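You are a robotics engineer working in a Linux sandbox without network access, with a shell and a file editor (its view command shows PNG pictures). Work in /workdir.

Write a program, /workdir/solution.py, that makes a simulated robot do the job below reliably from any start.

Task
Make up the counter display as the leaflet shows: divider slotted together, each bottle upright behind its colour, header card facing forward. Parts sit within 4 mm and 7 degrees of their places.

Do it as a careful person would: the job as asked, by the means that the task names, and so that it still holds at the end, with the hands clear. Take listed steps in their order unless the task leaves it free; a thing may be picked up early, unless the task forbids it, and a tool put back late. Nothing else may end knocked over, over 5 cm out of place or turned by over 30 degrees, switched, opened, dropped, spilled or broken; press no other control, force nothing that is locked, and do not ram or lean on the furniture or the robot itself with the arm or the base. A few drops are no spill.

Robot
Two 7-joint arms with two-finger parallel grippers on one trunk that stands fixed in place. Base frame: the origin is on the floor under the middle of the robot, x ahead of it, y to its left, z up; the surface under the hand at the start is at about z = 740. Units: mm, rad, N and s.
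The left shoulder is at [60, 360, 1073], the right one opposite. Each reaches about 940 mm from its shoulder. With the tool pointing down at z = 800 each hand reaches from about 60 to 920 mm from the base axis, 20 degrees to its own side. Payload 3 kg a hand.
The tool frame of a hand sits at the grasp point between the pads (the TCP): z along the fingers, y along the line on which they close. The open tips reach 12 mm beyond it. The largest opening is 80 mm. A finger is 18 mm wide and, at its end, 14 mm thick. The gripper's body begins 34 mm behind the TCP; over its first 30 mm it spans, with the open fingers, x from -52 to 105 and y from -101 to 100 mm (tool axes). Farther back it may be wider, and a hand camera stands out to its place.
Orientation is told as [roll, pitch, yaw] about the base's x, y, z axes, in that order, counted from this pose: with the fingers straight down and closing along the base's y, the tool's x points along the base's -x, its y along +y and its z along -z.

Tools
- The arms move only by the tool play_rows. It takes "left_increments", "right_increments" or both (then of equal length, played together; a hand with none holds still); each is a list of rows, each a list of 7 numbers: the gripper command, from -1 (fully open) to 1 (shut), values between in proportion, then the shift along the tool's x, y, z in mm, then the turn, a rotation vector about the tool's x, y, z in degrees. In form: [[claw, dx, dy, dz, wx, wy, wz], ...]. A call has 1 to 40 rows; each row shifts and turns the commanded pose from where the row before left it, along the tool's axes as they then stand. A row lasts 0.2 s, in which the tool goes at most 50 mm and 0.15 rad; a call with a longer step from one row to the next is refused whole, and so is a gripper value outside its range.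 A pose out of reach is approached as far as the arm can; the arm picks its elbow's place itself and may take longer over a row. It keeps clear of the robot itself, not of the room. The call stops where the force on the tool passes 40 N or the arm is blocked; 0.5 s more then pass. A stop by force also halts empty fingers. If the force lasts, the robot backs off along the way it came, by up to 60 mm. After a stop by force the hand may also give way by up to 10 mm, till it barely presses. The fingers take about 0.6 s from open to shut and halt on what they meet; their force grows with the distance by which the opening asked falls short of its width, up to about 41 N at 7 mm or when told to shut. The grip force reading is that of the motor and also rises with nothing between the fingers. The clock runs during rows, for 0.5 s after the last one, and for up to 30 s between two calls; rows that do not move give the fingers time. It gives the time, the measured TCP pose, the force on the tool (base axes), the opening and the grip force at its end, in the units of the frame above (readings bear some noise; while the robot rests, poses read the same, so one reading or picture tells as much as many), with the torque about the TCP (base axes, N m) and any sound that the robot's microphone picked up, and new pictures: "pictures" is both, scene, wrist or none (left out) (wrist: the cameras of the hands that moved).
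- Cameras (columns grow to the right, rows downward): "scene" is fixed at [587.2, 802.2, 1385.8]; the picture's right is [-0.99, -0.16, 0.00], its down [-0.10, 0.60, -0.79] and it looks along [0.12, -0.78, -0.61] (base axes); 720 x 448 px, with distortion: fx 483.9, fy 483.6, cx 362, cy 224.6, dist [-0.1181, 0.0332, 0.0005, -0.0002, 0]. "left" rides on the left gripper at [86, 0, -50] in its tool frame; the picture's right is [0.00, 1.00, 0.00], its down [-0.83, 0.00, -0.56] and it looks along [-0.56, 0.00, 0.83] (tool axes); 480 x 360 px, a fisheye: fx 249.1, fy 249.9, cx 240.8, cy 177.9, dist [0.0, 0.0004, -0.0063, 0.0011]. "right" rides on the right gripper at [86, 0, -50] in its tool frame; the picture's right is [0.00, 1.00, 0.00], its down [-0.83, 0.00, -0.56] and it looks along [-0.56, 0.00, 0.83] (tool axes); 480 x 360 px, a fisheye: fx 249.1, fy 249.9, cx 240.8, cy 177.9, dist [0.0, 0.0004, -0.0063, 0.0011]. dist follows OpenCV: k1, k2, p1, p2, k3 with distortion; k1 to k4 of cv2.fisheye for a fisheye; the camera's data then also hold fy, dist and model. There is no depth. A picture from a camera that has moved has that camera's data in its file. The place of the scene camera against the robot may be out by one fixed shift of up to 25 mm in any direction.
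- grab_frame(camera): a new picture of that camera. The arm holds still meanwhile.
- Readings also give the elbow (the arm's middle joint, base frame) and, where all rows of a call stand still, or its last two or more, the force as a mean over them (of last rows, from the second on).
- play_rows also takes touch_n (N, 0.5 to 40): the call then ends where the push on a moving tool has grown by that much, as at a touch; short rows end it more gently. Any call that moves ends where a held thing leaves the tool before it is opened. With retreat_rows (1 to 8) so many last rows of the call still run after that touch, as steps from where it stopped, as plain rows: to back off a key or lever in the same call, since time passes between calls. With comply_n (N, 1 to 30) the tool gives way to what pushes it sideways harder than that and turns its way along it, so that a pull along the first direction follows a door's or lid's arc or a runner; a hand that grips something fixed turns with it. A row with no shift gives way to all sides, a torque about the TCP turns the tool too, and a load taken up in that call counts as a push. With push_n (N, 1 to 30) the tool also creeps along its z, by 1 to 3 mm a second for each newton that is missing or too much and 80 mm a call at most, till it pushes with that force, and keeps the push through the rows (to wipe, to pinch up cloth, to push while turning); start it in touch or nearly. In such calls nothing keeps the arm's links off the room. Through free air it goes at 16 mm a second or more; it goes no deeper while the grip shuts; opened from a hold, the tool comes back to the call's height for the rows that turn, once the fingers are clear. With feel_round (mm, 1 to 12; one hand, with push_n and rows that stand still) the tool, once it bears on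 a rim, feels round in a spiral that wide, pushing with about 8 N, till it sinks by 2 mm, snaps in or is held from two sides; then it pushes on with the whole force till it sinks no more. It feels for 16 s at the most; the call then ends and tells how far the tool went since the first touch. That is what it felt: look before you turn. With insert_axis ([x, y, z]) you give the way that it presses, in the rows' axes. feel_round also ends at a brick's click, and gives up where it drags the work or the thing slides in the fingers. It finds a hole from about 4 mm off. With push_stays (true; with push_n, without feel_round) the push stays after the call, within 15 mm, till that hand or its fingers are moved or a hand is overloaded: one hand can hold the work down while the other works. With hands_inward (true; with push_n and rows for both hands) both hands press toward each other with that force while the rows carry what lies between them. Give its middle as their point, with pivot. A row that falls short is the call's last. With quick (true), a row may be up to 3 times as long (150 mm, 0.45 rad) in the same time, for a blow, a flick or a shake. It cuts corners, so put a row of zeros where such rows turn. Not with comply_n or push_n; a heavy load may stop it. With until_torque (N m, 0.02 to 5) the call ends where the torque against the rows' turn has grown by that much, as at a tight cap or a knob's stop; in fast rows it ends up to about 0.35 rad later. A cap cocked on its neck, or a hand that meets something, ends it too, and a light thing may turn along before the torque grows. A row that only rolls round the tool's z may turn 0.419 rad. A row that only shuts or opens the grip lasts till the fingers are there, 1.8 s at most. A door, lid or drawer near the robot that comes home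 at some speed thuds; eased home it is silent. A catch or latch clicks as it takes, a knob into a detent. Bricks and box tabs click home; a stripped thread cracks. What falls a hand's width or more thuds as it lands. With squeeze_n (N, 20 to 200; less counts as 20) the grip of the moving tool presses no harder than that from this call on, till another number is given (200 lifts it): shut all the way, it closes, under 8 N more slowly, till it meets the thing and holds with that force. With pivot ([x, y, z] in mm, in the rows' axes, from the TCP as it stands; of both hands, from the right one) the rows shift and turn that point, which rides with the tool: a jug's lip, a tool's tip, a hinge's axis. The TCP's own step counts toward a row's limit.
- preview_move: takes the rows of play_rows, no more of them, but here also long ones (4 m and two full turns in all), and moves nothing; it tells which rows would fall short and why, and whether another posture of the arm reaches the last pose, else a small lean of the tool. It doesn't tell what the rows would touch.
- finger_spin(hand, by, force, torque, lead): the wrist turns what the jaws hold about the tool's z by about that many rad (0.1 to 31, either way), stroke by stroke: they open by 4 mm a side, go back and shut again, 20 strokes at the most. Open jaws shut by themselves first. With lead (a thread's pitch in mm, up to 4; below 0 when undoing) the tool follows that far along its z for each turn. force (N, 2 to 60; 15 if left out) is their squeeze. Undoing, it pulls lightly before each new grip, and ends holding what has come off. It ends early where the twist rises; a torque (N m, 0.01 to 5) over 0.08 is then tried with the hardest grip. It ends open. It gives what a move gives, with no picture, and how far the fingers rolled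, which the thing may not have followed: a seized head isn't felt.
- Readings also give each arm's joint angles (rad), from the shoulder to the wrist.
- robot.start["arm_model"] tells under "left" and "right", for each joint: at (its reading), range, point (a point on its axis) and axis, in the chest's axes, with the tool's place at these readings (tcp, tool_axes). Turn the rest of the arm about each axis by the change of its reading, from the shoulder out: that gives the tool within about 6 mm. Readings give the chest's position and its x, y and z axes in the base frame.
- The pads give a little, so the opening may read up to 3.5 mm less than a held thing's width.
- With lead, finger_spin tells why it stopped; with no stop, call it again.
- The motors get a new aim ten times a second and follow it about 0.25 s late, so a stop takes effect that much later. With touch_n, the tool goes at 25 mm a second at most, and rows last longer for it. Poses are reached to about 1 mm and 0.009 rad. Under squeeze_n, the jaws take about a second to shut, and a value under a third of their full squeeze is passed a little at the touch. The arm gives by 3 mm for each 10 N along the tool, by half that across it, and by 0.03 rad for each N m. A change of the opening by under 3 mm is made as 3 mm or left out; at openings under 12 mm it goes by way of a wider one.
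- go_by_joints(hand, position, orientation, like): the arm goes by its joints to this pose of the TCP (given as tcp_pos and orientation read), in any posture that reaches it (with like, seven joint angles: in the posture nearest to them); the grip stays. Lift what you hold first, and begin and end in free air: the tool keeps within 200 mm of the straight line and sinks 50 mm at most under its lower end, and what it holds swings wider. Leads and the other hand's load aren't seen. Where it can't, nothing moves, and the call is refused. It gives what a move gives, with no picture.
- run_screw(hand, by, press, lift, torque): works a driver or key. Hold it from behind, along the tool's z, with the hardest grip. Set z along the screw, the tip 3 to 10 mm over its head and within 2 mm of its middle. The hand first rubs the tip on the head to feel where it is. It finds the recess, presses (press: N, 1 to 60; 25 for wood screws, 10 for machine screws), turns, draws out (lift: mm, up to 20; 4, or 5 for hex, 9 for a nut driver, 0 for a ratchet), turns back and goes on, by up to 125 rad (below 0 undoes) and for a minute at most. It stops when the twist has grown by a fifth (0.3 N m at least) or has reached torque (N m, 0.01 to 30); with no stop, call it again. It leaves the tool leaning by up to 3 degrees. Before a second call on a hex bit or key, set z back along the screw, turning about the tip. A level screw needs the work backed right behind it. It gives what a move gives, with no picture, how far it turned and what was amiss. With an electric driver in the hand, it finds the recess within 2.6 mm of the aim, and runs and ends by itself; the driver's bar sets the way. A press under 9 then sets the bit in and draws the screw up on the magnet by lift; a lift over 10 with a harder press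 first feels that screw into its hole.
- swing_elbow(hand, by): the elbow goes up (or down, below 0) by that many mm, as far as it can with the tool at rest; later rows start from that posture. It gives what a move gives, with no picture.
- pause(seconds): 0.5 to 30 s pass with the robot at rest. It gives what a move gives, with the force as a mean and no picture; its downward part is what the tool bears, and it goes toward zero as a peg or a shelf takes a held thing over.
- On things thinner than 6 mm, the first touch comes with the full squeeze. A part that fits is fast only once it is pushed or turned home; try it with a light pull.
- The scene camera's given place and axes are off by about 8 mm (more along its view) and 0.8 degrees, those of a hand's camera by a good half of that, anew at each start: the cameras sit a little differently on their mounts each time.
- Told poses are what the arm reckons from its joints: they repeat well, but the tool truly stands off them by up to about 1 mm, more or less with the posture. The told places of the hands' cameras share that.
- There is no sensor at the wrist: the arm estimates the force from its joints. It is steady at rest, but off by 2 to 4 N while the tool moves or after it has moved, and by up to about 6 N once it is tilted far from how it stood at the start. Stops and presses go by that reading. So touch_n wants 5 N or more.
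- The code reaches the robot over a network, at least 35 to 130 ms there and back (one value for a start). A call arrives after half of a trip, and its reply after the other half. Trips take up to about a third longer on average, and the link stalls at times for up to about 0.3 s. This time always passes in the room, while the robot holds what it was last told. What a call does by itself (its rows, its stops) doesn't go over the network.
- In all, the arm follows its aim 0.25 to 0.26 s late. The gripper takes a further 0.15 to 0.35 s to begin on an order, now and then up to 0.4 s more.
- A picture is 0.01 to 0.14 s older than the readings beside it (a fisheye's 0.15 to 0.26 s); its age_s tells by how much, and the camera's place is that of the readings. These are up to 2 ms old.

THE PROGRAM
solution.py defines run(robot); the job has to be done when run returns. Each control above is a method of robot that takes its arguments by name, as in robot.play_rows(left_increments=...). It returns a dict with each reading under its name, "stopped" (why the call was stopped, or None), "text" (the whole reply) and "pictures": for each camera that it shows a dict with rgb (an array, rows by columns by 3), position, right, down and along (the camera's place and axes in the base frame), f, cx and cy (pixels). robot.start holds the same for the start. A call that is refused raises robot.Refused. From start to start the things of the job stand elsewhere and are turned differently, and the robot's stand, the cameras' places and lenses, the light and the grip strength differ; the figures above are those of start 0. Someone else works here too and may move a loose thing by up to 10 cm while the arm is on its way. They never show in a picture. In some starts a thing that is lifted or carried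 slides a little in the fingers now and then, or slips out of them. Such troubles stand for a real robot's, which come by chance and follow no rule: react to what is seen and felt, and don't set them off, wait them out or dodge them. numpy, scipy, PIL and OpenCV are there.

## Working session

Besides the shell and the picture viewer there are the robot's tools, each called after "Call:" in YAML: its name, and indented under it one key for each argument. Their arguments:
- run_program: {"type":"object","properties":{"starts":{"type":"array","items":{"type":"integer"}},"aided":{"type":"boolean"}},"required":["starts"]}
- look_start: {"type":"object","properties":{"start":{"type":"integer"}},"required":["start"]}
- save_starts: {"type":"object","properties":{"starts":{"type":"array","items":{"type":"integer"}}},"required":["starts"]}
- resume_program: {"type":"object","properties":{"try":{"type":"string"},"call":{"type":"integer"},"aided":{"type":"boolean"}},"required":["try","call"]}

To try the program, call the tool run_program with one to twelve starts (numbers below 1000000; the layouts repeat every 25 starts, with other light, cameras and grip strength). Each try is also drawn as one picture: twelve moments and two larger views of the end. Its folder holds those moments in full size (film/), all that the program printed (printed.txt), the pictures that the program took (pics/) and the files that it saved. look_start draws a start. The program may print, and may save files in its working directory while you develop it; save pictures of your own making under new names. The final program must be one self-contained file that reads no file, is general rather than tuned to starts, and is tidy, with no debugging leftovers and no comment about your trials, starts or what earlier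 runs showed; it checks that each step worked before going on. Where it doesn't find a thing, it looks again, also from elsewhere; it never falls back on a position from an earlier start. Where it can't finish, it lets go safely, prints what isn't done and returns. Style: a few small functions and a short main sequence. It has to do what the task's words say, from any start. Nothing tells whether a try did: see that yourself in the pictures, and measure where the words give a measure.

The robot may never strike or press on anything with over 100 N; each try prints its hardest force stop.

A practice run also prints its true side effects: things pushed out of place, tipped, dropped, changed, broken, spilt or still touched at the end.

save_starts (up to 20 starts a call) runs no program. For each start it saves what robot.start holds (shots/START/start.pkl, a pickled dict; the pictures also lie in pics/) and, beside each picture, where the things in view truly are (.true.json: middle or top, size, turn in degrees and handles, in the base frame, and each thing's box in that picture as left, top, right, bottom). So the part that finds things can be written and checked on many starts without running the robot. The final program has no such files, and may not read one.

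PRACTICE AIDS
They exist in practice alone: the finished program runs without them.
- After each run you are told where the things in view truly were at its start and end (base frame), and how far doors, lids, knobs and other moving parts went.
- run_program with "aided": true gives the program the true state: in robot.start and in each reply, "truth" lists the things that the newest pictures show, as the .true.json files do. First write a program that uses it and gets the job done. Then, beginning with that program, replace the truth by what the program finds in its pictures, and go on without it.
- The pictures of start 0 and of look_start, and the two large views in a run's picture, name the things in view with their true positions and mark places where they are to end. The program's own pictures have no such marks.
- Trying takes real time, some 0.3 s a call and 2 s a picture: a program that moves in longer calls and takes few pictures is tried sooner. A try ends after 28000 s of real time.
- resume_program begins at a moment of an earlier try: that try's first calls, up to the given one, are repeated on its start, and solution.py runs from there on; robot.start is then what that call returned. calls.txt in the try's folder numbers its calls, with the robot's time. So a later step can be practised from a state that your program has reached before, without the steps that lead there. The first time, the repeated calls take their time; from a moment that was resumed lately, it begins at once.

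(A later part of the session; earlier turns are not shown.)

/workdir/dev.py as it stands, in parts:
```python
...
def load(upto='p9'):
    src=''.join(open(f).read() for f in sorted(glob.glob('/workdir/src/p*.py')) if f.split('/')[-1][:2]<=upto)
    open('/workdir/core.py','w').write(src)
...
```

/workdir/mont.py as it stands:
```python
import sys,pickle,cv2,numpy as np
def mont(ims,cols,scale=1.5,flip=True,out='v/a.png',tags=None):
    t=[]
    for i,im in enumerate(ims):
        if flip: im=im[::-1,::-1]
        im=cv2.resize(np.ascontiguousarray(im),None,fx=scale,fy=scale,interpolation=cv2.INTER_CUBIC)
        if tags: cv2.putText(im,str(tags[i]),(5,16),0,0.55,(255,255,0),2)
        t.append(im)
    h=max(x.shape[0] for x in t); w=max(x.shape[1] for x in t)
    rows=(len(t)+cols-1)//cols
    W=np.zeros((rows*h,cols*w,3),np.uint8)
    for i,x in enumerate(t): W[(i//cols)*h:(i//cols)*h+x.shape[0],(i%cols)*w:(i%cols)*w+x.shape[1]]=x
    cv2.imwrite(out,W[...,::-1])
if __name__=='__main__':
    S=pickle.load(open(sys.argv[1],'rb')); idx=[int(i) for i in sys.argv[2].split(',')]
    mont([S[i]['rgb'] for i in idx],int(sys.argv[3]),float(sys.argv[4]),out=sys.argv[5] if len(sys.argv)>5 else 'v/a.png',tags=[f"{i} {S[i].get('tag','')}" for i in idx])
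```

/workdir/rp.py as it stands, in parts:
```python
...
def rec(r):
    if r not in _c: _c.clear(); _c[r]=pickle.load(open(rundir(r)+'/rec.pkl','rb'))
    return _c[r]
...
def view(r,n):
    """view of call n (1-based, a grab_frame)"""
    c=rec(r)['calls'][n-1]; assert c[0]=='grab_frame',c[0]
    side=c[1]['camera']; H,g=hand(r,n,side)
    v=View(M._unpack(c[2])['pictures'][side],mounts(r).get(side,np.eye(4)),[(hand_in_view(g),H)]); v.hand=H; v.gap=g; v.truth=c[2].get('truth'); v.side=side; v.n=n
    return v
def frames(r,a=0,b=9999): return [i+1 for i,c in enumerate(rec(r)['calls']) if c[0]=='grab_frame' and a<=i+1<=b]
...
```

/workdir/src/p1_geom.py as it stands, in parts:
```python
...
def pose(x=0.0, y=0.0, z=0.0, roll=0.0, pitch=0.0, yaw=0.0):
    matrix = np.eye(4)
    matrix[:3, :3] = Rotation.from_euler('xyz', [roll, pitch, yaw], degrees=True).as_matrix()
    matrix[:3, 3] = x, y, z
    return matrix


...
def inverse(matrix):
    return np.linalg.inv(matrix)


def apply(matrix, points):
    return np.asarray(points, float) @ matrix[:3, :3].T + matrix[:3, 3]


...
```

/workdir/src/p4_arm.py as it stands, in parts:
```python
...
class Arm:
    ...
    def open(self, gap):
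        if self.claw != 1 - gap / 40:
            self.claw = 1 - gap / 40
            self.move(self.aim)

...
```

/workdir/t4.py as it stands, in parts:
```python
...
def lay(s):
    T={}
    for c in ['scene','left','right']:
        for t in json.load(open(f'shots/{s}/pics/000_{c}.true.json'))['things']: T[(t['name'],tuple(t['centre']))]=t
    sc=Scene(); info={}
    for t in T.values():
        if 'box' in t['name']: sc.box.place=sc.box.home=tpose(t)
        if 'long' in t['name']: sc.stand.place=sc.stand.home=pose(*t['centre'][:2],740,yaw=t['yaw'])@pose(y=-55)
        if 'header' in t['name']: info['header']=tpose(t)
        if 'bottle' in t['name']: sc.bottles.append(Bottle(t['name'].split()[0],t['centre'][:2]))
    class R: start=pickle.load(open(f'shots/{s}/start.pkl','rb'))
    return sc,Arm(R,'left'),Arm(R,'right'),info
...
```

Call:
run_program:
  starts: [9,18,3,16,5,24]
  aided: true

```text
start 9: the program ran to its end; ended at 876 s after 598 calls; force stops 0; side effects: wj glue tipped; wj glue was pushed out of place; picture: runs/020_start9/film.png
truly, at the start (base frame, mm): counter box middle [760.0, 134.0, 771.0], turned 174.0 degrees; long divider strip middle [875.0, 406.0, 777.0], turned -120.0 degrees; short divider strip middle [732.0, 490.0, 777.0], turned -120.0 degrees; short divider strip middle [780.0, 462.0, 777.0], turned -120.0 degrees; short divider strip middle [827.0, 434.0, 777.0], turned -120.0 degrees; header card middle [921.0, 379.0, 833.0], turned -120.0 degrees; blue display bottle middle [633.0, 16.0, 797.0], turned -139.0 degrees; white display bottle middle [637.0, -173.0, 797.0], turned -44.0 degrees; pink display bottle middle [646.0, -308.0, 797.0], turned -82.0 degrees; orange display bottle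 middle [665.0, -83.0, 797.0], turned -128.0 degrees; blue display bottle middle [725.0, -249.0, 797.0], turned -94.0 degrees; white display bottle middle [804.0, -37.0, 797.0], turned -72.0 degrees; orange display bottle middle [824.0, -164.0, 797.0], turned -142.0 degrees; pink display bottle middle [938.0, -160.0, 797.0], turned -90.0 degrees; purple display bottle middle [725.0, -182.0, 797.0], turned -67.0 degrees; strip stand middle [827.0, 434.0, 752.0], turned -120.0 degrees
truly, at the end (base frame, mm): counter box middle [641.0, 62.0, 771.0], turned -97.0 degrees; long divider strip middle [637.0, 63.0, 773.0], turned -97.0 degrees; short divider strip middle [638.0, 63.0, 773.0], turned -7.0 degrees; short divider strip middle [643.0, 108.0, 773.0], turned -7.0 degrees; short divider strip middle [632.0, 18.0, 773.0], turned 173.0 degrees; header card middle [779.0, 560.0, 830.0], turned -121.0 degrees; blue display bottle middle [652.0, -8.0, 801.0], turned 136.0 degrees; white display bottle middle [663.0, 83.0, 801.0], turned -150.0 degrees; pink display bottle middle [669.0, 128.0, 801.0], turned -139.0 degrees; orange display bottle middle [658.0, 38.0, 801.0], turned 155.0 degrees; blue display bottle middle [723.0, -186.0, 759.0], turned 163.0 degrees; white display bottle middle [618.0, 89.0, 801.0], turned -147.0 degrees; orange display bottle middle [613.0, 44.0, 801.0], turned 148.0 degrees; pink display bottle middle [624.0, 133.0, 801.0], turned -154.0 degrees; purple display bottle middle [657.0, -182.0, 759.0], turned 138.0 degrees; strip stand middle [643.0, 542.0, 752.0], turned -121.0 degrees
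d(reason)
<run_path>.Unfinished: no blue bottle is in sight

start 18: the program ran to its end; ended at 777 s after 563 calls; force stops 0; side effects: none; picture: runs/020_start18/film.png
truly, at the start (base frame, mm): counter box middle [782.0, 11.0, 771.0], turned -24.0 degrees; long divider strip middle [836.0, 267.0, 777.0], turned -82.0 degrees; short divider strip middle [673.0, 246.0, 777.0], turned -82.0 degrees; short divider strip middle [727.0, 253.0, 777.0], turned -82.0 degrees; short divider strip middle [782.0, 260.0, 777.0], turned -82.0 degrees; header card middle [889.0, 274.0, 833.0], turned -82.0 degrees; blue display bottle middle [620.0, -146.0, 797.0], turned -117.0 degrees; white display bottle middle [598.0, -327.0, 797.0], turned 13.0 degrees; pink display bottle middle [759.0, -483.0, 797.0], turned -88.0 degrees; orange display bottle middle [809.0, -131.0, 797.0], turned -72.0 degrees; blue display bottle middle [609.0, -411.0, 797.0], turned 14.0 degrees; white display bottle middle [914.0, -121.0, 797.0], turned -114.0 degrees; orange display bottle middle [849.0, -275.0, 797.0], turned -96.0 degrees; pink display bottle middle [929.0, -372.0, 797.0], turned -42.0 degrees; purple display bottle middle [725.0, -332.0, 797.0], turned -67.0 degrees; strip stand middle [782.0, 260.0, 752.0], turned -82.0 degrees
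truly, at the end (base frame, mm): counter box middle [691.0, -16.0, 771.0], turned -24.0 degrees; long divider strip middle [684.0, -32.0, 745.0], turned 157.0 degrees; short divider strip middle [691.0, -20.0, 776.0], turned 67.0 degrees; short divider strip middle [649.0, -2.0, 776.0], turned 67.0 degrees; short divider strip middle [730.0, -37.0, 776.0], turned 66.0 degrees; header card middle [821.0, 357.0, 830.0], turned -82.0 degrees; blue display bottle middle [620.0, -146.0, 797.0], turned -117.0 degrees; white display bottle middle [679.0, 12.0, 803.0], turned 30.0 degrees; pink display bottle middle [637.0, 31.0, 803.0], turned -58.0 degrees; orange display bottle middle [721.0, -6.0, 803.0], turned -68.0 degrees; blue display bottle middle [763.0, -24.0, 803.0], turned 41.0 degrees; white display bottle middle [914.0, -121.0, 797.0], turned -114.0 degrees; orange display bottle middle [849.0, -275.0, 797.0], turned -96.0 degrees; pink display bottle middle [618.0, -14.0, 804.0], turned -20.0 degrees; purple display bottle middle [725.0, -332.0, 797.0], turned -67.0 degrees
(reason)
<run_path>.Unfinished: no white bottle is in sight

start 3: the program ran to its end; ended at 652 s after 465 calls; force stops 0; side effects: none; picture: runs/020_start3/film.png
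truly, at the start (base frame, mm): counter box middle [620.0, 122.0, 771.0], turned 101.0 degrees; long divider strip middle [747.0, 333.0, 777.0], turned -87.0 degrees; short divider strip middle [582.0, 324.0, 777.0], turned -87.0 degrees; short divider strip middle [637.0, 327.0, 777.0], turned -87.0 degrees; short divider strip middle [692.0, 330.0, 777.0], turned -87.0 degrees; header card middle [800.0, 336.0, 833.0], turned -87.0 degrees; blue display bottle middle [496.0, -132.0, 797.0], turned -148.0 degrees; white display bottle middle [488.0, -215.0, 797.0], turned -98.0 degrees; pink display bottle middle [509.0, -339.0, 797.0], turned -86.0 degrees; orange display bottle middle [639.0, -82.0, 797.0], turned -100.0 degrees; blue display bottle middle [575.0, -327.0, 797.0], turned -89.0 degrees; white display bottle middle [720.0, -70.0, 797.0], turned -100.0 degrees; orange display bottle middle [715.0, -258.0, 797.0], turned -112.0 degrees; pink display bottle middle [774.0, -321.0, 797.0], turned -95.0 degrees; purple display bottle middle [575.0, -232.0, 797.0], turned -67.0 degrees; strip stand middle [692.0, 330.0, 752.0], turned -87.0 degrees
truly, at the end (base frame, mm): counter box middle [610.0, 112.0, 771.0], turned 130.0 degrees; long divider strip middle [613.0, 115.0, 773.0], turned -50.0 degrees; short divider strip middle [613.0, 115.0, 773.0], turned -139.0 degrees; short divider strip middle [642.0, 81.0, 773.0], turned -140.0 degrees; short divider strip middle [584.0, 149.0, 773.0], turned -139.0 degrees; header card middle [793.0, 422.0, 830.0], turned -87.0 degrees; blue display bottle middle [553.0, 152.0, 801.0], turned -1.0 degrees; white display bottle middle [609.0, 83.0, 801.0], turned 58.0 degrees; pink display bottle middle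 [639.0, 50.0, 801.0], turned 86.0 degrees; orange display bottle middle [581.0, 117.0, 801.0], turned 51.0 degrees; blue display bottle middle [575.0, -327.0, 797.0], turned -89.0 degrees; white display bottle middle [707.0, -19.0, 760.0], turned -179.0 degrees; orange display bottle middle [715.0, -258.0, 797.0], turned -112.0 degrees; pink display bottle middle [673.0, 78.0, 801.0], turned 76.0 degrees; purple display bottle middle [575.0, -232.0, 797.0], turned -67.0 degrees
)
<run_path>.Unfinished: a white bottle is not where it was

start 16: the program ran to its end; ended at 131 s after 79 calls; force stops 0; side effects: none; picture: runs/020_start16/film.png
truly, at the start (base frame, mm): counter box middle [669.0, -39.0, 771.0], turned -93.0 degrees; long divider strip middle [796.0, 205.0, 777.0], turned -121.0 degrees; short divider strip middle [654.0, 289.0, 777.0], turned -121.0 degrees; short divider strip middle [702.0, 261.0, 777.0], turned -121.0 degrees; short divider strip middle [749.0, 233.0, 777.0], turned -121.0 degrees; header card middle [842.0, 178.0, 833.0], turned -121.0 degrees; blue display bottle middle [703.0, -223.0, 797.0], turned -151.0 degrees; white display bottle middle [606.0, -370.0, 797.0], turned -103.0 degrees; pink display bottle middle [615.0, -471.0, 797.0], turned -88.0 degrees; orange display bottle middle [658.0, -294.0, 797.0], turned -74.0 degrees; blue display bottle middle [695.0, -479.0, 797.0], turned -96.0 degrees; white display bottle middle [853.0, -218.0, 797.0], turned -86.0 degrees; orange display bottle middle [808.0, -367.0, 797.0], turned 124.0 degrees; pink display bottle middle [796.0, -498.0, 797.0], turned -99.0 degrees; strip stand middle [749.0, 233.0, 752.0], turned -121.0 degrees
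truly, at the end (base frame, mm): counter box middle [669.0, -39.0, 771.0], turned -93.0 degrees; long divider strip middle [796.0, 205.0, 777.0], turned -121.0 degrees; short divider strip middle [654.0, 289.0, 777.0], turned -121.0 degrees; short divider strip middle [702.0, 261.0, 777.0], turned -121.0 degrees; short divider strip middle [749.0, 233.0, 777.0], turned -121.0 degrees; header card middle [842.0, 178.0, 833.0], turned -121.0 degrees; blue display bottle middle [703.0, -223.0, 797.0], turned -151.0 degrees; white display bottle middle [606.0, -370.0, 797.0], turned -103.0 degrees; pink display bottle middle [615.0, -471.0, 797.0], turned -88.0 degrees; orange display bottle middle [658.0, -294.0, 797.0], turned -74.0 degrees; blue display bottle middle [695.0, -479.0, 797.0], turned -96.0 degrees; white display bottle middle [853.0, -218.0, 797.0], turned -86.0 degrees; orange display bottle middle [808.0, -367.0, 797.0], turned 124.0 degrees; pink display bottle middle [796.0, -498.0, 797.0], turned -99.0 degrees; purple display bottle middle [675.0, -382.0, 797.0], turned -67.0 degrees; leaflet middle [1050.0, -58.0, 873.0], turned -86.0 degrees
is held up')
<run_path>.Unfinished: the left arm is held up

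start 5: the program ran to its end; ended at 694 s after 488 calls; force stops 0; side effects: none; picture: runs/020_start5/film.png
truly, at the start (base frame, mm): counter box middle [770.0, -122.0, 771.0], turned -17.0 degrees; long divider strip middle [790.0, 183.0, 777.0], turned -75.0 degrees; short divider strip middle [631.0, 140.0, 777.0], turned -75.0 degrees; short divider strip middle [684.0, 154.0, 777.0], turned -75.0 degrees; short divider strip middle [737.0, 169.0, 777.0], turned -75.0 degrees; header card middle [842.0, 197.0, 833.0], turned -75.0 degrees; blue display bottle middle [616.0, -237.0, 797.0], turned -125.0 degrees; white display bottle middle [586.0, -332.0, 797.0], turned -52.0 degrees; pink display bottle middle [603.0, -412.0, 797.0], turned -117.0 degrees; orange display bottle middle [698.0, -289.0, 797.0], turned -102.0 degrees; blue display bottle middle [700.0, -502.0, 797.0], turned 42.0 degrees; white display bottle middle [839.0, -297.0, 797.0], turned 73.0 degrees; orange display bottle middle [927.0, -315.0, 797.0], turned -112.0 degrees; pink display bottle middle [815.0, -509.0, 797.0], turned -154.0 degrees; purple display bottle middle [725.0, -382.0, 797.0], turned -67.0 degrees
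truly, at the end (base frame, mm): counter box middle [665.0, -63.0, 771.0], turned -17.0 degrees; long divider strip middle [665.0, -67.0, 773.0], turned 162.0 degrees; short divider strip middle [664.0, -66.0, 773.0], turned 72.0 degrees; short divider strip middle [621.0, -53.0, 773.0], turned 71.0 degrees; short divider strip middle [707.0, -80.0, 773.0], turned 72.0 degrees; header card middle [791.0, 295.0, 831.0], turned -74.0 degrees; blue display bottle middle [736.0, -66.0, 801.0], turned -110.0 degrees; white display bottle middle [650.0, -38.0, 801.0], turned -28.0 degrees; pink display bottle middle [608.0, -26.0, 801.0], turned -84.0 degrees; orange display bottle middle [692.0, -52.0, 801.0], turned -81.0 degrees; blue display bottle middle [723.0, -110.0, 801.0], turned 82.0 degrees; white display bottle middle [637.0, -81.0, 801.0], turned 96.0 degrees; orange display bottle middle [679.0, -96.0, 801.0], turned -87.0 degrees; pink display bottle middle [593.0, -69.0, 801.0], turned -116.0 degrees; strip stand middle [704.0, 207.0, 752.0], turned -74.0 degrees; purple display bottle middle [725.0, -382.0, 797.0], turned -67.0 degrees
eason)
<run_path>.Unfinished: the header is not in its slot

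start 24: the program ran to its end; ended at 690 s after 495 calls; force stops 0; side effects: none; picture: runs/020_start24/film.png
truly, at the start (base frame, mm): counter box middle [750.0, -43.0, 771.0], turned -140.0 degrees; long divider strip middle [744.0, 243.0, 777.0], turned -105.0 degrees; short divider strip middle [585.0, 285.0, 777.0], turned -105.0 degrees; short divider strip middle [638.0, 271.0, 777.0], turned -105.0 degrees; short divider strip middle [691.0, 257.0, 777.0], turned -105.0 degrees; header card middle [796.0, 229.0, 833.0], turned -105.0 degrees; blue display bottle middle [582.0, -176.0, 797.0], turned -133.0 degrees; white display bottle middle [489.0, -272.0, 797.0], turned -101.0 degrees; pink display bottle middle [558.0, -299.0, 797.0], turned -107.0 degrees; orange display bottle middle [629.0, -255.0, 797.0], turned -110.0 degrees; blue display bottle middle [642.0, -434.0, 797.0], turned -85.0 degrees; white display bottle middle [797.0, -258.0, 797.0], turned -99.0 degrees; orange display bottle middle [689.0, -345.0, 797.0], turned -98.0 degrees; pink display bottle middle [841.0, -370.0, 797.0], turned -154.0 degrees; purple display bottle middle [625.0, -332.0, 797.0], turned -67.0 degrees; strip stand middle [691.0, 257.0, 752.0], turned -105.0 degrees
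truly, at the end (base frame, mm): counter box middle [672.0, -11.0, 771.0], turned -141.0 degrees; long divider strip middle [670.0, -8.0, 773.0], turned -141.0 degrees; short divider strip middle [670.0, -8.0, 773.0], turned -52.0 degrees; short divider strip middle [705.0, 20.0, 773.0], turned -50.0 degrees; short divider strip middle [635.0, -37.0, 773.0], turned -51.0 degrees; header card middle [819.0, 313.0, 830.0], turned -105.0 degrees; blue display bottle middle [632.0, -70.0, 801.0], turned -154.0 degrees; white display bottle middle [704.0, -12.0, 801.0], turned -118.0 degrees; pink display bottle middle [737.0, 16.0, 801.0], turned -120.0 degrees; orange display bottle middle [667.0, -40.0, 801.0], turned -127.0 degrees; blue display bottle middle [635.0, -222.0, 760.0], turned -167.0 degrees; white display bottle middle [675.0, 24.0, 801.0], turned -113.0 degrees; orange display bottle middle [640.0, -5.0, 801.0], turned -105.0 degrees; pink display bottle middle [709.0, 51.0, 801.0], turned -159.0 degrees; purple display bottle middle [625.0, -332.0, 797.0], turned -67.0 degrees
d(reason)
<run_path>.Unfinished: no blue bottle is in sight
```

```bash
cd /workdir; for s in 9 3 24; do echo == $s; n=$(./lg 020_start$s | grep -m1 'SETBACK some' | cut -d' ' -f1); ./lg 020_start$s 60 | grep SETB | head -3;  [ -n "$n" ] && ./lg 020_start$s $((n-3)) $n all | cut -c1-190; done; echo == 18; ./lg 020_start18 60 | grep -e tilt -e seated -e SETB -e 'find_card .* 4.0' -e side| cut -c1-120 | head -24; echo == 16; ./lg 020_start16 62 999 all | cut -c1-200 | tail -8; echo == 5; ./lg 020_start5 440 | cut -c1-130 | head
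```

```text
== 9
94 SETBACK the box is not where it was
395 SETBACK a grip missed
538 SETBACK a blue bottle is not where it was
== 3
384 SETBACK a white bottle is not where it was
396 SETBACK no white bottle is in sight
415 SETBACK a white bottle is not where it was
== 24
372 SETBACK a white bottle is not where it was
434 SETBACK something slipped out of the right hand
447 SETBACK no blue bottle is in sight
431   r [642.1 -433.0 878.5 0.0 0.0 -7.1] e [0.6 -0.5 0.1 -0.1 -0.1 0.2] g 47.90 F (1.40 -0.80 -2.40) 
432   r [642.1 -433.0 833.5 0.0 0.0 -7.1] e [-0.0 0.2 -0.4 0.2 0.3 0.2] g 47.90 F (-0.80 -0.20 -3.80) 
433   r [642.1 -432.9 833.4 0.1 0.1 -7.1] e [0.1 0.3 -0.2 0.2 0.2 0.1] g 27.00 F (-0.60 -0.10 -3.80) 
434   r [603.2 -32.9 967.2 0.0 0.3 -5.5] e [19.9 -96.8 -3.2 0.0 -0.0 -0.7] g 0.00 F (0.80 0.10 -2.40) stopped in row 19 (right hand): the held thing left the tool; the co
434 SETBACK something slipped out of the right hand
== 18
162 seated [3.8 0.3 1.1 0.1 0.3 -0.0]
168 tilt -0.08 0.55
170 tilt -0.10 0.49
172 tilt -0.11 0.42
180 find_card long strip [0.2 -3.4 4.0 0.0 0.0 179.9] 0.75
201 seated [-0.2 9.2 56.8 0.1 4.2 -0.4]
209 from side [-1.1 -0.2 0.0 0.0 0.0 1.8] 0.95 [-20.6 0.7 -47.1 0.0 0.0 0.2] [-21.8 0.7 -44.9 -0.0 -0.1 0.2] 0.66
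216 seated [1.9 0.0 1.5 0.0 0.2 -0.1]
225 find_card short strip 1 [2.6 -3.7 4.0 0.0 0.0 90.8] 0.67
247 seated [2.3 -0.5 1.8 0.0 0.0 0.1]
256 find_card short strip 2 [-43.4 -2.5 4.0 0.0 0.0 90.6] 0.71
278 seated [2.2 -0.7 1.9 -0.2 -0.0 0.1]
287 find_card short strip 3 [46.1 -3.1 4.0 0.0 0.0 89.9] 0.74
308 seated [-0.3 0.3 2.8 -0.1 0.1 -0.2]
330 SETBACK a white bottle is not where it was
349 SETBACK a white bottle is not where it was
368 seated [0.0 0.4 2.4 0.1 -0.1 0.0]
390 seated [0.5 -0.1 2.9 0.1 -0.1 0.1]
412 seated [0.1 -0.4 2.1 -0.1 -0.1 -0.0]
453 seated [-0.9 -1.0 2.4 -0.1 0.1 0.1]
475 SETBACK a white bottle is not where it was
494 SETBACK a white bottle is not where it was
513 SETBACK a white bottle is not where it was
532 SETBACK a white bottle is not where it was
== 16
74 confirm stand [1018.8 -555.0 -177.2] moved [0.0 0.0 -0.0] 0.00
75   l [624.8 -179.6 945.1 0.1 0.0 -177.2] e [-0.0 0.2 0.2 0.2 0.0 0.1] g 21.80 F (-0.70 0.50 0.20) 
76   l [624.8 -179.7 960.0 0.1 -0.0 -177.2] e [0.1 -0.2 0.0 0.2 0.0 0.1] g 21.80 F (-0.40 1.20 -0.90) 
77   l [656.5 -143.7 960.0 0.0 0.0 -177.2] e [0.9 0.1 0.4 -0.0 0.2 -0.0] g 21.80 F (-0.70 -0.80 -0.50) 
78   l [1013.4 -445.1 823.0 0.0 0.0 -177.2] e [327.3 -303.3 130.8 -0.1 0.1 -0.0] g 21.80 F (-0.20 -0.20 -0.60) ASTRAY
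79   l [1013.4 -445.1 823.0 0.0 0.0 -177.2] e [326.9 -304.2 130.6 -0.1 0.1 -0.0] g 21.80 F (-0.80 0.30 -0.50) ASTRAY
79 Traceback (most recent call last):
79 cpu 26.92
== 5
442 confirm box [666.3 -62.8 -17.6] moved [-0.2 0.1 -0.1] 0.95
442 bottle_in_hand [0.5 0.0 -93.1 0.0 -0.1 -0.0] 0.65 [-1.2 -0.5 0.3 -0.3 0.9 -0.0] 0.76
444 seated [-0.7 0.0 -0.4 0.2 0.1 0.2]
452 find_bottle blue [695.0 -495.0] ((0.73 blue [695.0 -497.0]) (0.35 white [657.0 -493.0]))
452    at [700.1 -501.4] 0.80
452 bottle grip [700.1 -501.4 833.5 0.0 0.0 -12.5] 0.00
455 find_bottle blue [700.1 -501.4] ((0.79 blue [694.1 -503.4]) (0.36 white [656.1 -499.4]) (0.30 white [736.1 -515.4]))
455    at [700.5 -501.7] 0.78
461 confirm box [665.6 -62.7 -17.5] moved [-0.8 -0.1 0.2] 0.92
461 bottle_in_hand [0.0 -0.2 -93.8 -0.0 0.1 -0.0] 0.77 [-0.4 -0.4 -0.3 -0.3 0.6 -0.0] 0.83
```

```bash
cd /workdir && for a in "18 310 350" "3 366 420" "24 354 392" "9 380 400"; do set -- $a; echo == $1; ./lg 020_start$1 $2 $3 | grep -e find_b -e '   at' -e 'bottle white' -e grip | cut -c1-190; done; ./lg 020_start9 388 396 all | cut -c1-200;  ./lg 020_start16 0 70 | grep -v bottle | cut -c1-120; ./lg 020_start5 463 480 | cut -c1-120
```

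```text
== 18
316 find_bottle white [465.0 -465.0] ((0.58 white [429.0 -489.0]) (0.32 orange [415.0 -447.0]) (0.21 white [463.0 -511.0]))
330   bottle white [605.0 -330.0] 0.54
330   bottle white [475.0 -35.0] 0.34
335 find_bottle white [475.0 -35.0] ((0.31 orange [473.0 -21.0]) (0.22 orange [461.0 -71.0]))
349   bottle white [600.0 -325.0] 0.57
349   bottle white [720.0 370.0] 0.37
== 3
370 find_bottle white [975.0 260.0] ((0.45 white [1021.0 282.0]) (0.30 white [983.0 262.0]) (0.26 white [937.0 232.0]) (0.22 white [925.0 302.0]))
370    at [996.4 265.9] 0.26
396   bottle white [365.0 220.0] 0.37
401 find_bottle white [365.0 220.0] ((0.32 white [359.0 228.0]) (0.26 white [355.0 266.0]) (0.21 white [321.0 224.0]))
401    at [361.7 241.1] 0.04
415   bottle white [970.0 255.0] 0.45
420 find_bottle white [970.0 255.0] ((0.39 white [1004.0 275.0]) (0.30 white [920.0 295.0]) (0.27 white [934.0 231.0]) (0.23 white [970.0 257.0]))
== 24
355 find_bottle white [795.0 -260.0] ((0.76 white [783.0 -260.0]) (0.27 white [831.0 -270.0]))
355    at [796.6 -257.0] 0.64
355 bottle grip [796.6 -257.0 833.5 0.0 0.0 8.0] 0.00
358 find_bottle white [796.6 -257.0] ((0.62 white [772.6 -257.0]) (0.44 white [842.6 -273.0]) (0.34 white [844.6 -235.0]))
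358    at [783.2 -256.1] 0.28
372   bottle white [790.0 -255.0] 0.39
377 find_bottle white [790.0 -255.0] ((0.77 white [786.0 -263.0]) (0.25 white [838.0 -287.0]))
377    at [796.9 -257.1] 0.78
377 bottle grip [796.9 -257.1 833.5 0.0 0.0 7.9] 0.00
382 find_bottle white [796.9 -257.1] ((0.62 white [772.9 -257.1]) (0.45 white [844.9 -273.1]) (0.36 white [844.9 -219.1]) (0.26 white [814.9 -249.1]))
382    at [795.1 -257.4] 0.62
== 9
386 find_bottle pink [935.0 -160.0] ((0.80 pink [937.0 -160.0]) (0.55 white [951.0 -120.0]) (0.44 white [977.0 -184.0]) (0.26 white [893.0 -164.0]))
386    at [940.2 -160.7] 0.76
386 bottle grip [940.2 -160.7 835.8 0.0 55.0 -152.2] 8.31
392 find_bottle pink [940.2 -160.7] ((0.89 pink [942.2 -158.7]) (0.50 white [986.2 -166.7]) (0.33 white [986.2 -120.7]))
392    at [939.3 -160.6] 0.67
395 SETBACK a grip missed
388   r [823.7 -195.9 960.0 0.0 0.0 -152.2] e [0.1 0.1 -0.2 0.1 0.1 0.2] g 48.50 F (-0.20 1.40 0.00) 
389   r [907.6 -177.8 960.0 0.0 55.0 -152.2] e [0.9 -0.4 -0.1 -0.1 -0.1 -0.0] g 48.50 F (1.60 1.40 1.30) 
390   r [907.6 -177.8 861.6 0.0 55.0 -152.2] e [0.5 -0.0 0.1 0.0 -0.1 -0.0] g 48.50 F (0.30 2.00 -0.10) 
392 find_bottle pink [940.2 -160.7] ((0.89 pink [942.2 -158.7]) (0.50 white [986.2 -166.7]) (0.33 white [986.2 -120.7]))
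392    at [939.3 -160.6] 0.67
393   r [907.1 -177.5 861.2 0.0 55.0 -152.2] e [-0.3 0.3 0.3 0.0 -0.1 -0.1] g 48.50 F (0.10 2.00 0.20) 
394   r [939.3 -160.6 835.8 0.0 55.0 -152.2] e [-9.3 2.0 4.4 0.2 0.6 -0.2] g 48.50 F (-0.20 2.30 0.80) stopped in row 5 (right hand): the arm was blocked (forearm on some
395   r [907.5 -177.9 861.5 -0.0 55.0 -152.3] e [1.5 -0.2 -1.8 -0.0 0.0 -0.1] g 48.50 F (0.50 0.40 0.50) 
395 SETBACK a grip missed
396   r [907.6 -177.8 960.0 -0.0 55.0 -152.3] e [1.1 0.4 -0.8 -0.1 -0.1 -0.1] g 48.50 F (-0.30 0.00 0.80) 
26 stand [1020.0 -550.0 740.0 0.0 0.0 -180.0] 0.62
26 box [670.0 -55.0 740.0 0.0 0.0 -92.0] 0.70
42 sight [0.99 0.97 0.97 0.98 0.96 0.92 0.95 1.00] 8
42 sight [0.65 0.74 0.90 0.42 0.68 0.77 0.90 0.63] 2
42 mount [0.9 1.5 -3.1 -0.4 0.3 -0.1] box [668.5 -41.4 740.0 0.0 0.0 -92.8] 7.72 0.19
59 sight [0.98 0.96 0.97 0.93 0.98 0.98 0.96 0.99] 8
59 sight [0.67 0.92 0.88 0.70 0.67 0.85 0.76 0.73] 3
59 mount [-0.9 -3.2 15.7 -0.0 0.4 0.2] box [667.8 -39.2 740.0 0.0 0.0 -92.9] 7.75 0.23
62 search stand [1018.6 -555.8 -177.2] 0.85
62 plan 0.00 [0.0 0.0] 0.00
66 confirm stand [1018.6 -555.8 -177.2] moved [0.0 0.0 -0.0] 0.00
70 search stand [1018.8 -555.0 -177.2] 0.86
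  File "solution.py", line 1342, in run
    _run(_REC)
    ~~~~^^^^^^
  File "solution.py", line 1276, in run
    persist(pull_stand, left, scene)
    ~~~~~~~^^^^^^^^^^^^^^^^^^^^^^^^^
  File "solution.py", line 1264, in persist
    return step(*arguments)
  File "solution.py", line 1029, in pull_stand
    slide(arm, scene, scene.stand, goal, pose(0, SLOTS[0], 48), 3)
    ~~~~~^^^^^^^^^^^^^^^^^^^^^^^^^^^^^^^^^^^^^^^^^^^^^^^^^^^^^^^^^
  File "solution.py", line 994, in slide
    grip_holder(arm, scene, holder, grip, thickness)
    ~~~~~~~~~~~^^^^^^^^^^^^^^^^^^^^^^^^^^^^^^^^^^^^^
  File "solution.py", line 987, in grip_holder
    confirm(arm, scene, holder, holder.place @ grip @ pose(z=35))
    ~~~~~~~^^^^^^^^^^^^^^^^^^^^^^^^^^^^^^^^^^^^^^^^^^^^^^^^^^^^^^
  File "solution.py", line 887, in confirm
    reach(arm, scene, hand)
    ~~~~~^^^^^^^^^^^^^^^^^^
  File "solution.py", line 760, in reach
    arm.travel(hand)
    ~~~~~~~~~~^^^^^^
  File "solution.py", line 537, in travel
    self.go(target, step=step)
    ~~~~~~~^^^^^^^^^^^^^^^^^^^
  File "solution.py", line 506, in go
    raise Unfinished(f'the {self.side} arm is held up')
<run_path>.Unfinished: the left arm is held up

464 confirm box [665.8 -62.8 -17.4] moved [0.2 -0.1 0.1] 0.86
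464 bottle_in_hand [0.2 -0.2 -93.8 -0.0 0.1 -0.0] 0.66 [-0.9 -0.2 0.6 -0.2 0.8 -0.0] 0.82
466 seated [0.3 -1.0 -0.0 -0.1 0.2 -0.3]
473 confirm stand [704.1 205.8 -74.2] moved [-0.1 0.1 0.0] 0.92
473 find_card header [-85.4 109.5 4.8 -2.0 -3.3 -0.0] 0.25
473 SETBACK the header is not in its slot
476 confirm stand [704.3 206.2 -74.2] moved [-0.3 0.3 -0.0] 0.94
476 find_card header [-86.9 109.4 4.7 -1.4 -3.3 -0.0] 0.26
476 SETBACK the header is not in its slot
479 confirm stand [704.3 206.2 -74.2] moved [-0.0 -0.0 -0.0] 0.92
479 find_card header [-86.4 109.5 4.8 -1.7 -3.3 -0.0] 0.26
479 SETBACK the header is not in its slot
```

```bash
cd /workdir && cat > t6.py <<'E'
from rp import *
ims=[];lab=[]
for r,ns in (('020_start16',[frames('020_start16')[k] for k in (0,1,5)]),('020_start5',[473]),('020_start18',[frames('020_start18')[k] for k in (5,6)]),('020_start3',[frames('020_start3')[k] for k in (6,)]+[370]),('020_start24',[358])):
    for n in ns:
        v=view(r,n); ims.append(v.rgb.astype(np.uint8)); lab.append(f'{r[9:]}:{n}')
mont(ims,3,1.05,True,'v/a.png',lab)
E
python t6.py
```

```text
(no output)
```

View /workdir/v/a.png

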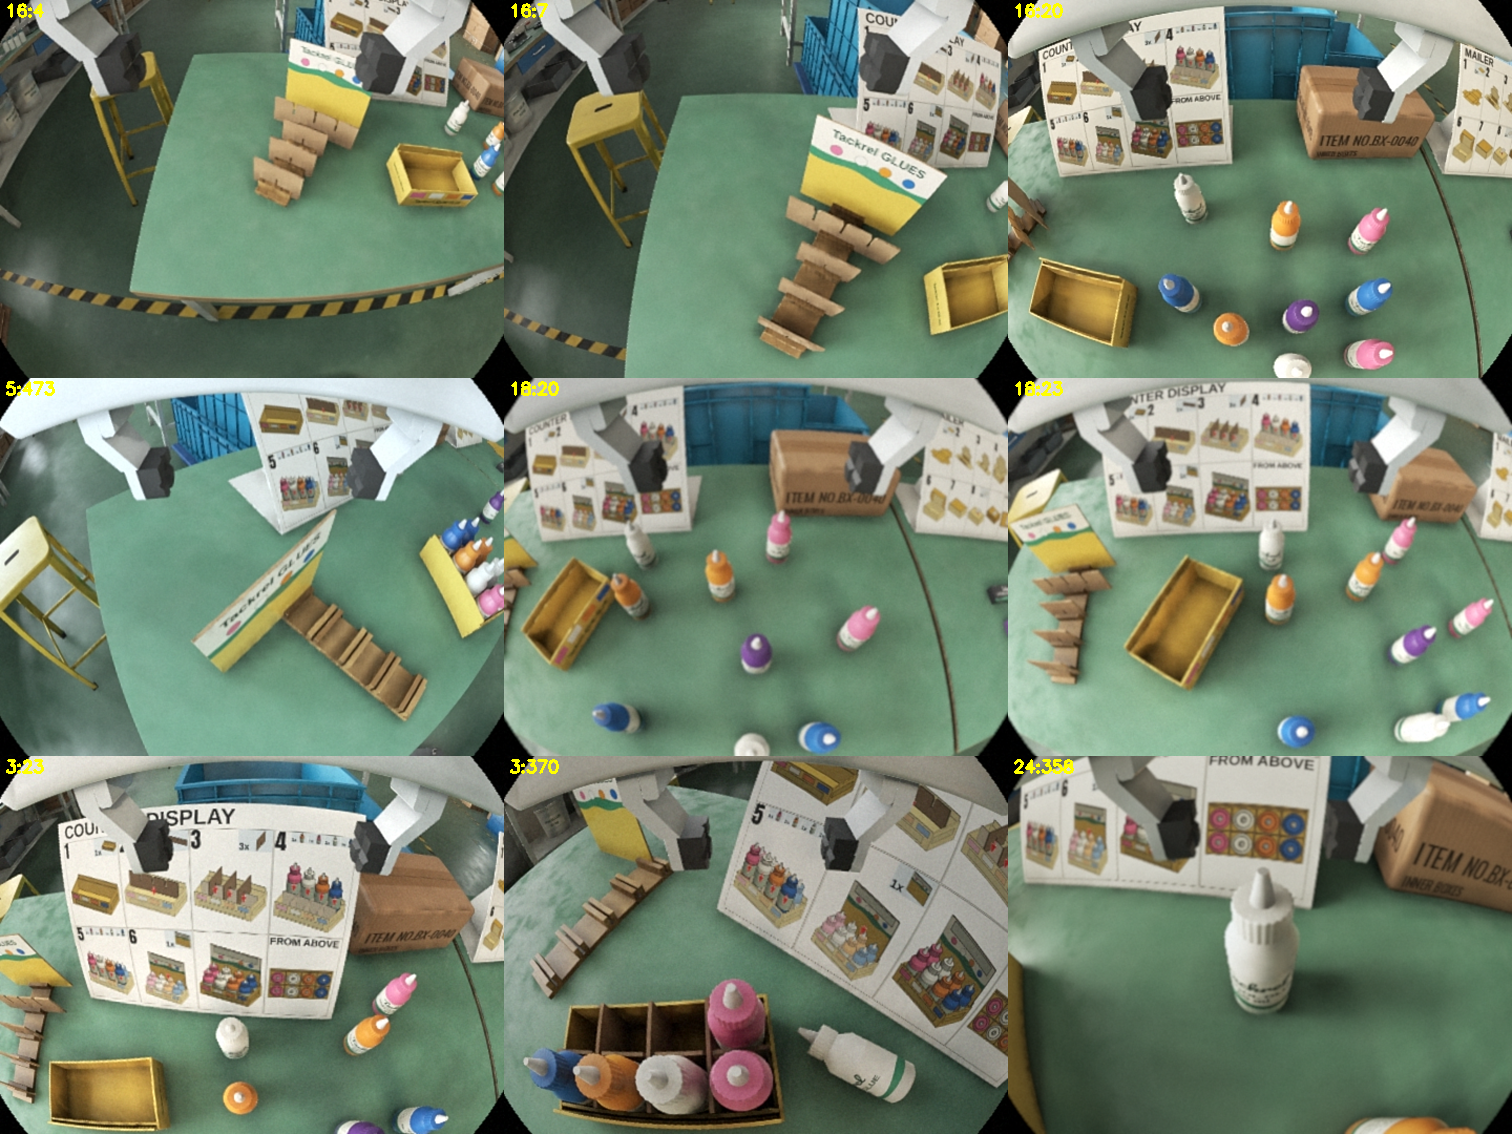

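```bash
cd /workdir && ./lg 020_start18 181 216 | cut -c1-150; cat > t6.py <<'E'
from rp import *
r='020_start18'
for n in frames(r,160,216):
    T=rec(r)['calls'][n-1][2].get('truth') or []
    b=[t for t in T if 'box' in t['name']]
    if not b: continue
    B=pose(*b[0]['centre'],yaw=b[0]['yaw'])
    print(n,b[0]['centre'],b[0]['yaw'],[(t['name'][:1],np.round(apply(inverse(B),t['centre']),1),t['yaw'],t['tilt']) for t in T if 'divider' in t['name'] and np.linalg.norm(np.subtract(t['centre'],b[0]['centre']))<130])
import json
seen=set()
for s in range(25):
    for c in ['scene','left','right']:
        for t in json.load(open(f'shots/{s}/pics/000_{c}.true.json'))['things']:
            if not any(k in t['name'] for k in('bottle','strip','counter box','header')) and (s,t['name']) not in seen:
                if not any(t['name']==n for _,n in seen): print({k:v for k,v in t.items() if k!='box'})
                seen.add((s,t['name'])); 
                if 'leaf' in t['name']: print(s,t['centre'][:2],t['yaw'],end='; ')
E
python t6.py
```

```text
185 confirm stand [722.4 254.1 -81.8] moved [0.2 -0.2 -0.1] 0.94
185 find_card short strip 1 [-1.8 -109.9 8.0 -0.9 0.0 0.0] 0.87
191 confirm stand [723.1 252.7 -81.8] moved [1.5 0.5 0.0] 0.92
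198 confirm box [690.3 -16.9 -23.9] moved [0.0 -0.1 -0.0] 0.97
198 card_in_hand [-20.6 0.7 -47.1 0.0 0.0 0.2] 0.69 [-1.7 0.0 2.0 0.0 0.1 0.0] 0.74
201 seated [-0.2 9.2 56.8 0.1 4.2 -0.4]
209 from side [-1.1 -0.2 0.0 0.0 0.0 1.8] 0.95 [-20.6 0.7 -47.1 0.0 0.0 0.2] [-21.8 0.7 -44.9 -0.0 -0.1 0.2] 0.66
212 confirm box [690.7 -17.0 -23.9] moved [0.3 0.1 0.0] 0.97
212 card_in_hand [-20.6 1.2 -47.1 0.0 0.0 0.1] 0.70 [-2.4 0.1 1.9 0.0 0.8 0.1] 0.83
216 seated [1.9 0.0 1.5 0.0 0.2 -0.1]
160 [693.0, -18.0, 771.0] -24.0 [('l', array([ 3. , -1.9, 76. ]), 156.0, 4)]
163 [689.0, -16.0, 771.0] -24.0 [('l', array([ 1.2, -2.7,  2. ]), 156.0, 0)]
168 [689.0, -16.0, 771.0] -24.0 [('l', array([ 1.2, -2.7,  2. ]), 156.0, 0)]
170 [689.0, -16.0, 771.0] -24.0 [('l', array([ 1.2, -2.7,  2. ]), 156.0, 0)]
172 [689.0, -16.0, 771.0] -24.0 [('l', array([ 1.2, -2.7,  2. ]), 156.0, 0)]
180 [689.0, -16.0, 771.0] -24.0 [('l', array([ 1.2, -2.7,  2. ]), 156.0, 0)]
185 [689.0, -16.0, 771.0] -24.0 [('l', array([ 1.2, -2.7,  2. ]), 156.0, 0)]
191 [689.0, -16.0, 771.0] -24.0 [('l', array([ 1.2, -2.7,  2. ]), 156.0, 0)]
198 [689.0, -16.0, 771.0] -24.0 [('l', array([ 1.2, -2.7,  2. ]), 156.0, 0), ('s', array([ 0.6, -6.3, 78. ]), 66.0, 0)]
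200 [689.0, -16.0, 771.0] -24.0 [('l', array([ 1.2, -2.7,  2. ]), 156.0, 0), ('s', array([-7.8, -4.6, 82. ]), 66.0, 4)]
202 [690.0, -16.0, 771.0] -24.0 [('l', array([ 0.7, -4.1,  2. ]), 156.0, 1), ('s', array([-7.8, -4.6, 61. ]), 66.0, 5)]
207 [690.0, -16.0, 771.0] -24.0 [('l', array([  0.1, -17.5, -26. ]), 156.0, 90), ('s', array([-21.5, -10.7, 120. ]), 0.0, 1)]
212 [690.0, -16.0, 771.0] -24.0 [('l', array([  0.1, -17.5, -26. ]), 156.0, 90), ('s', array([ 1. , -7.2, 78. ]), 66.0, 0)]
214 [690.0, -16.0, 771.0] -24.0 [('l', array([  0.1, -17.5, -26. ]), 156.0, 90), ('s', array([-7.8, -4.6, 82. ]), 66.0, 4)]
```

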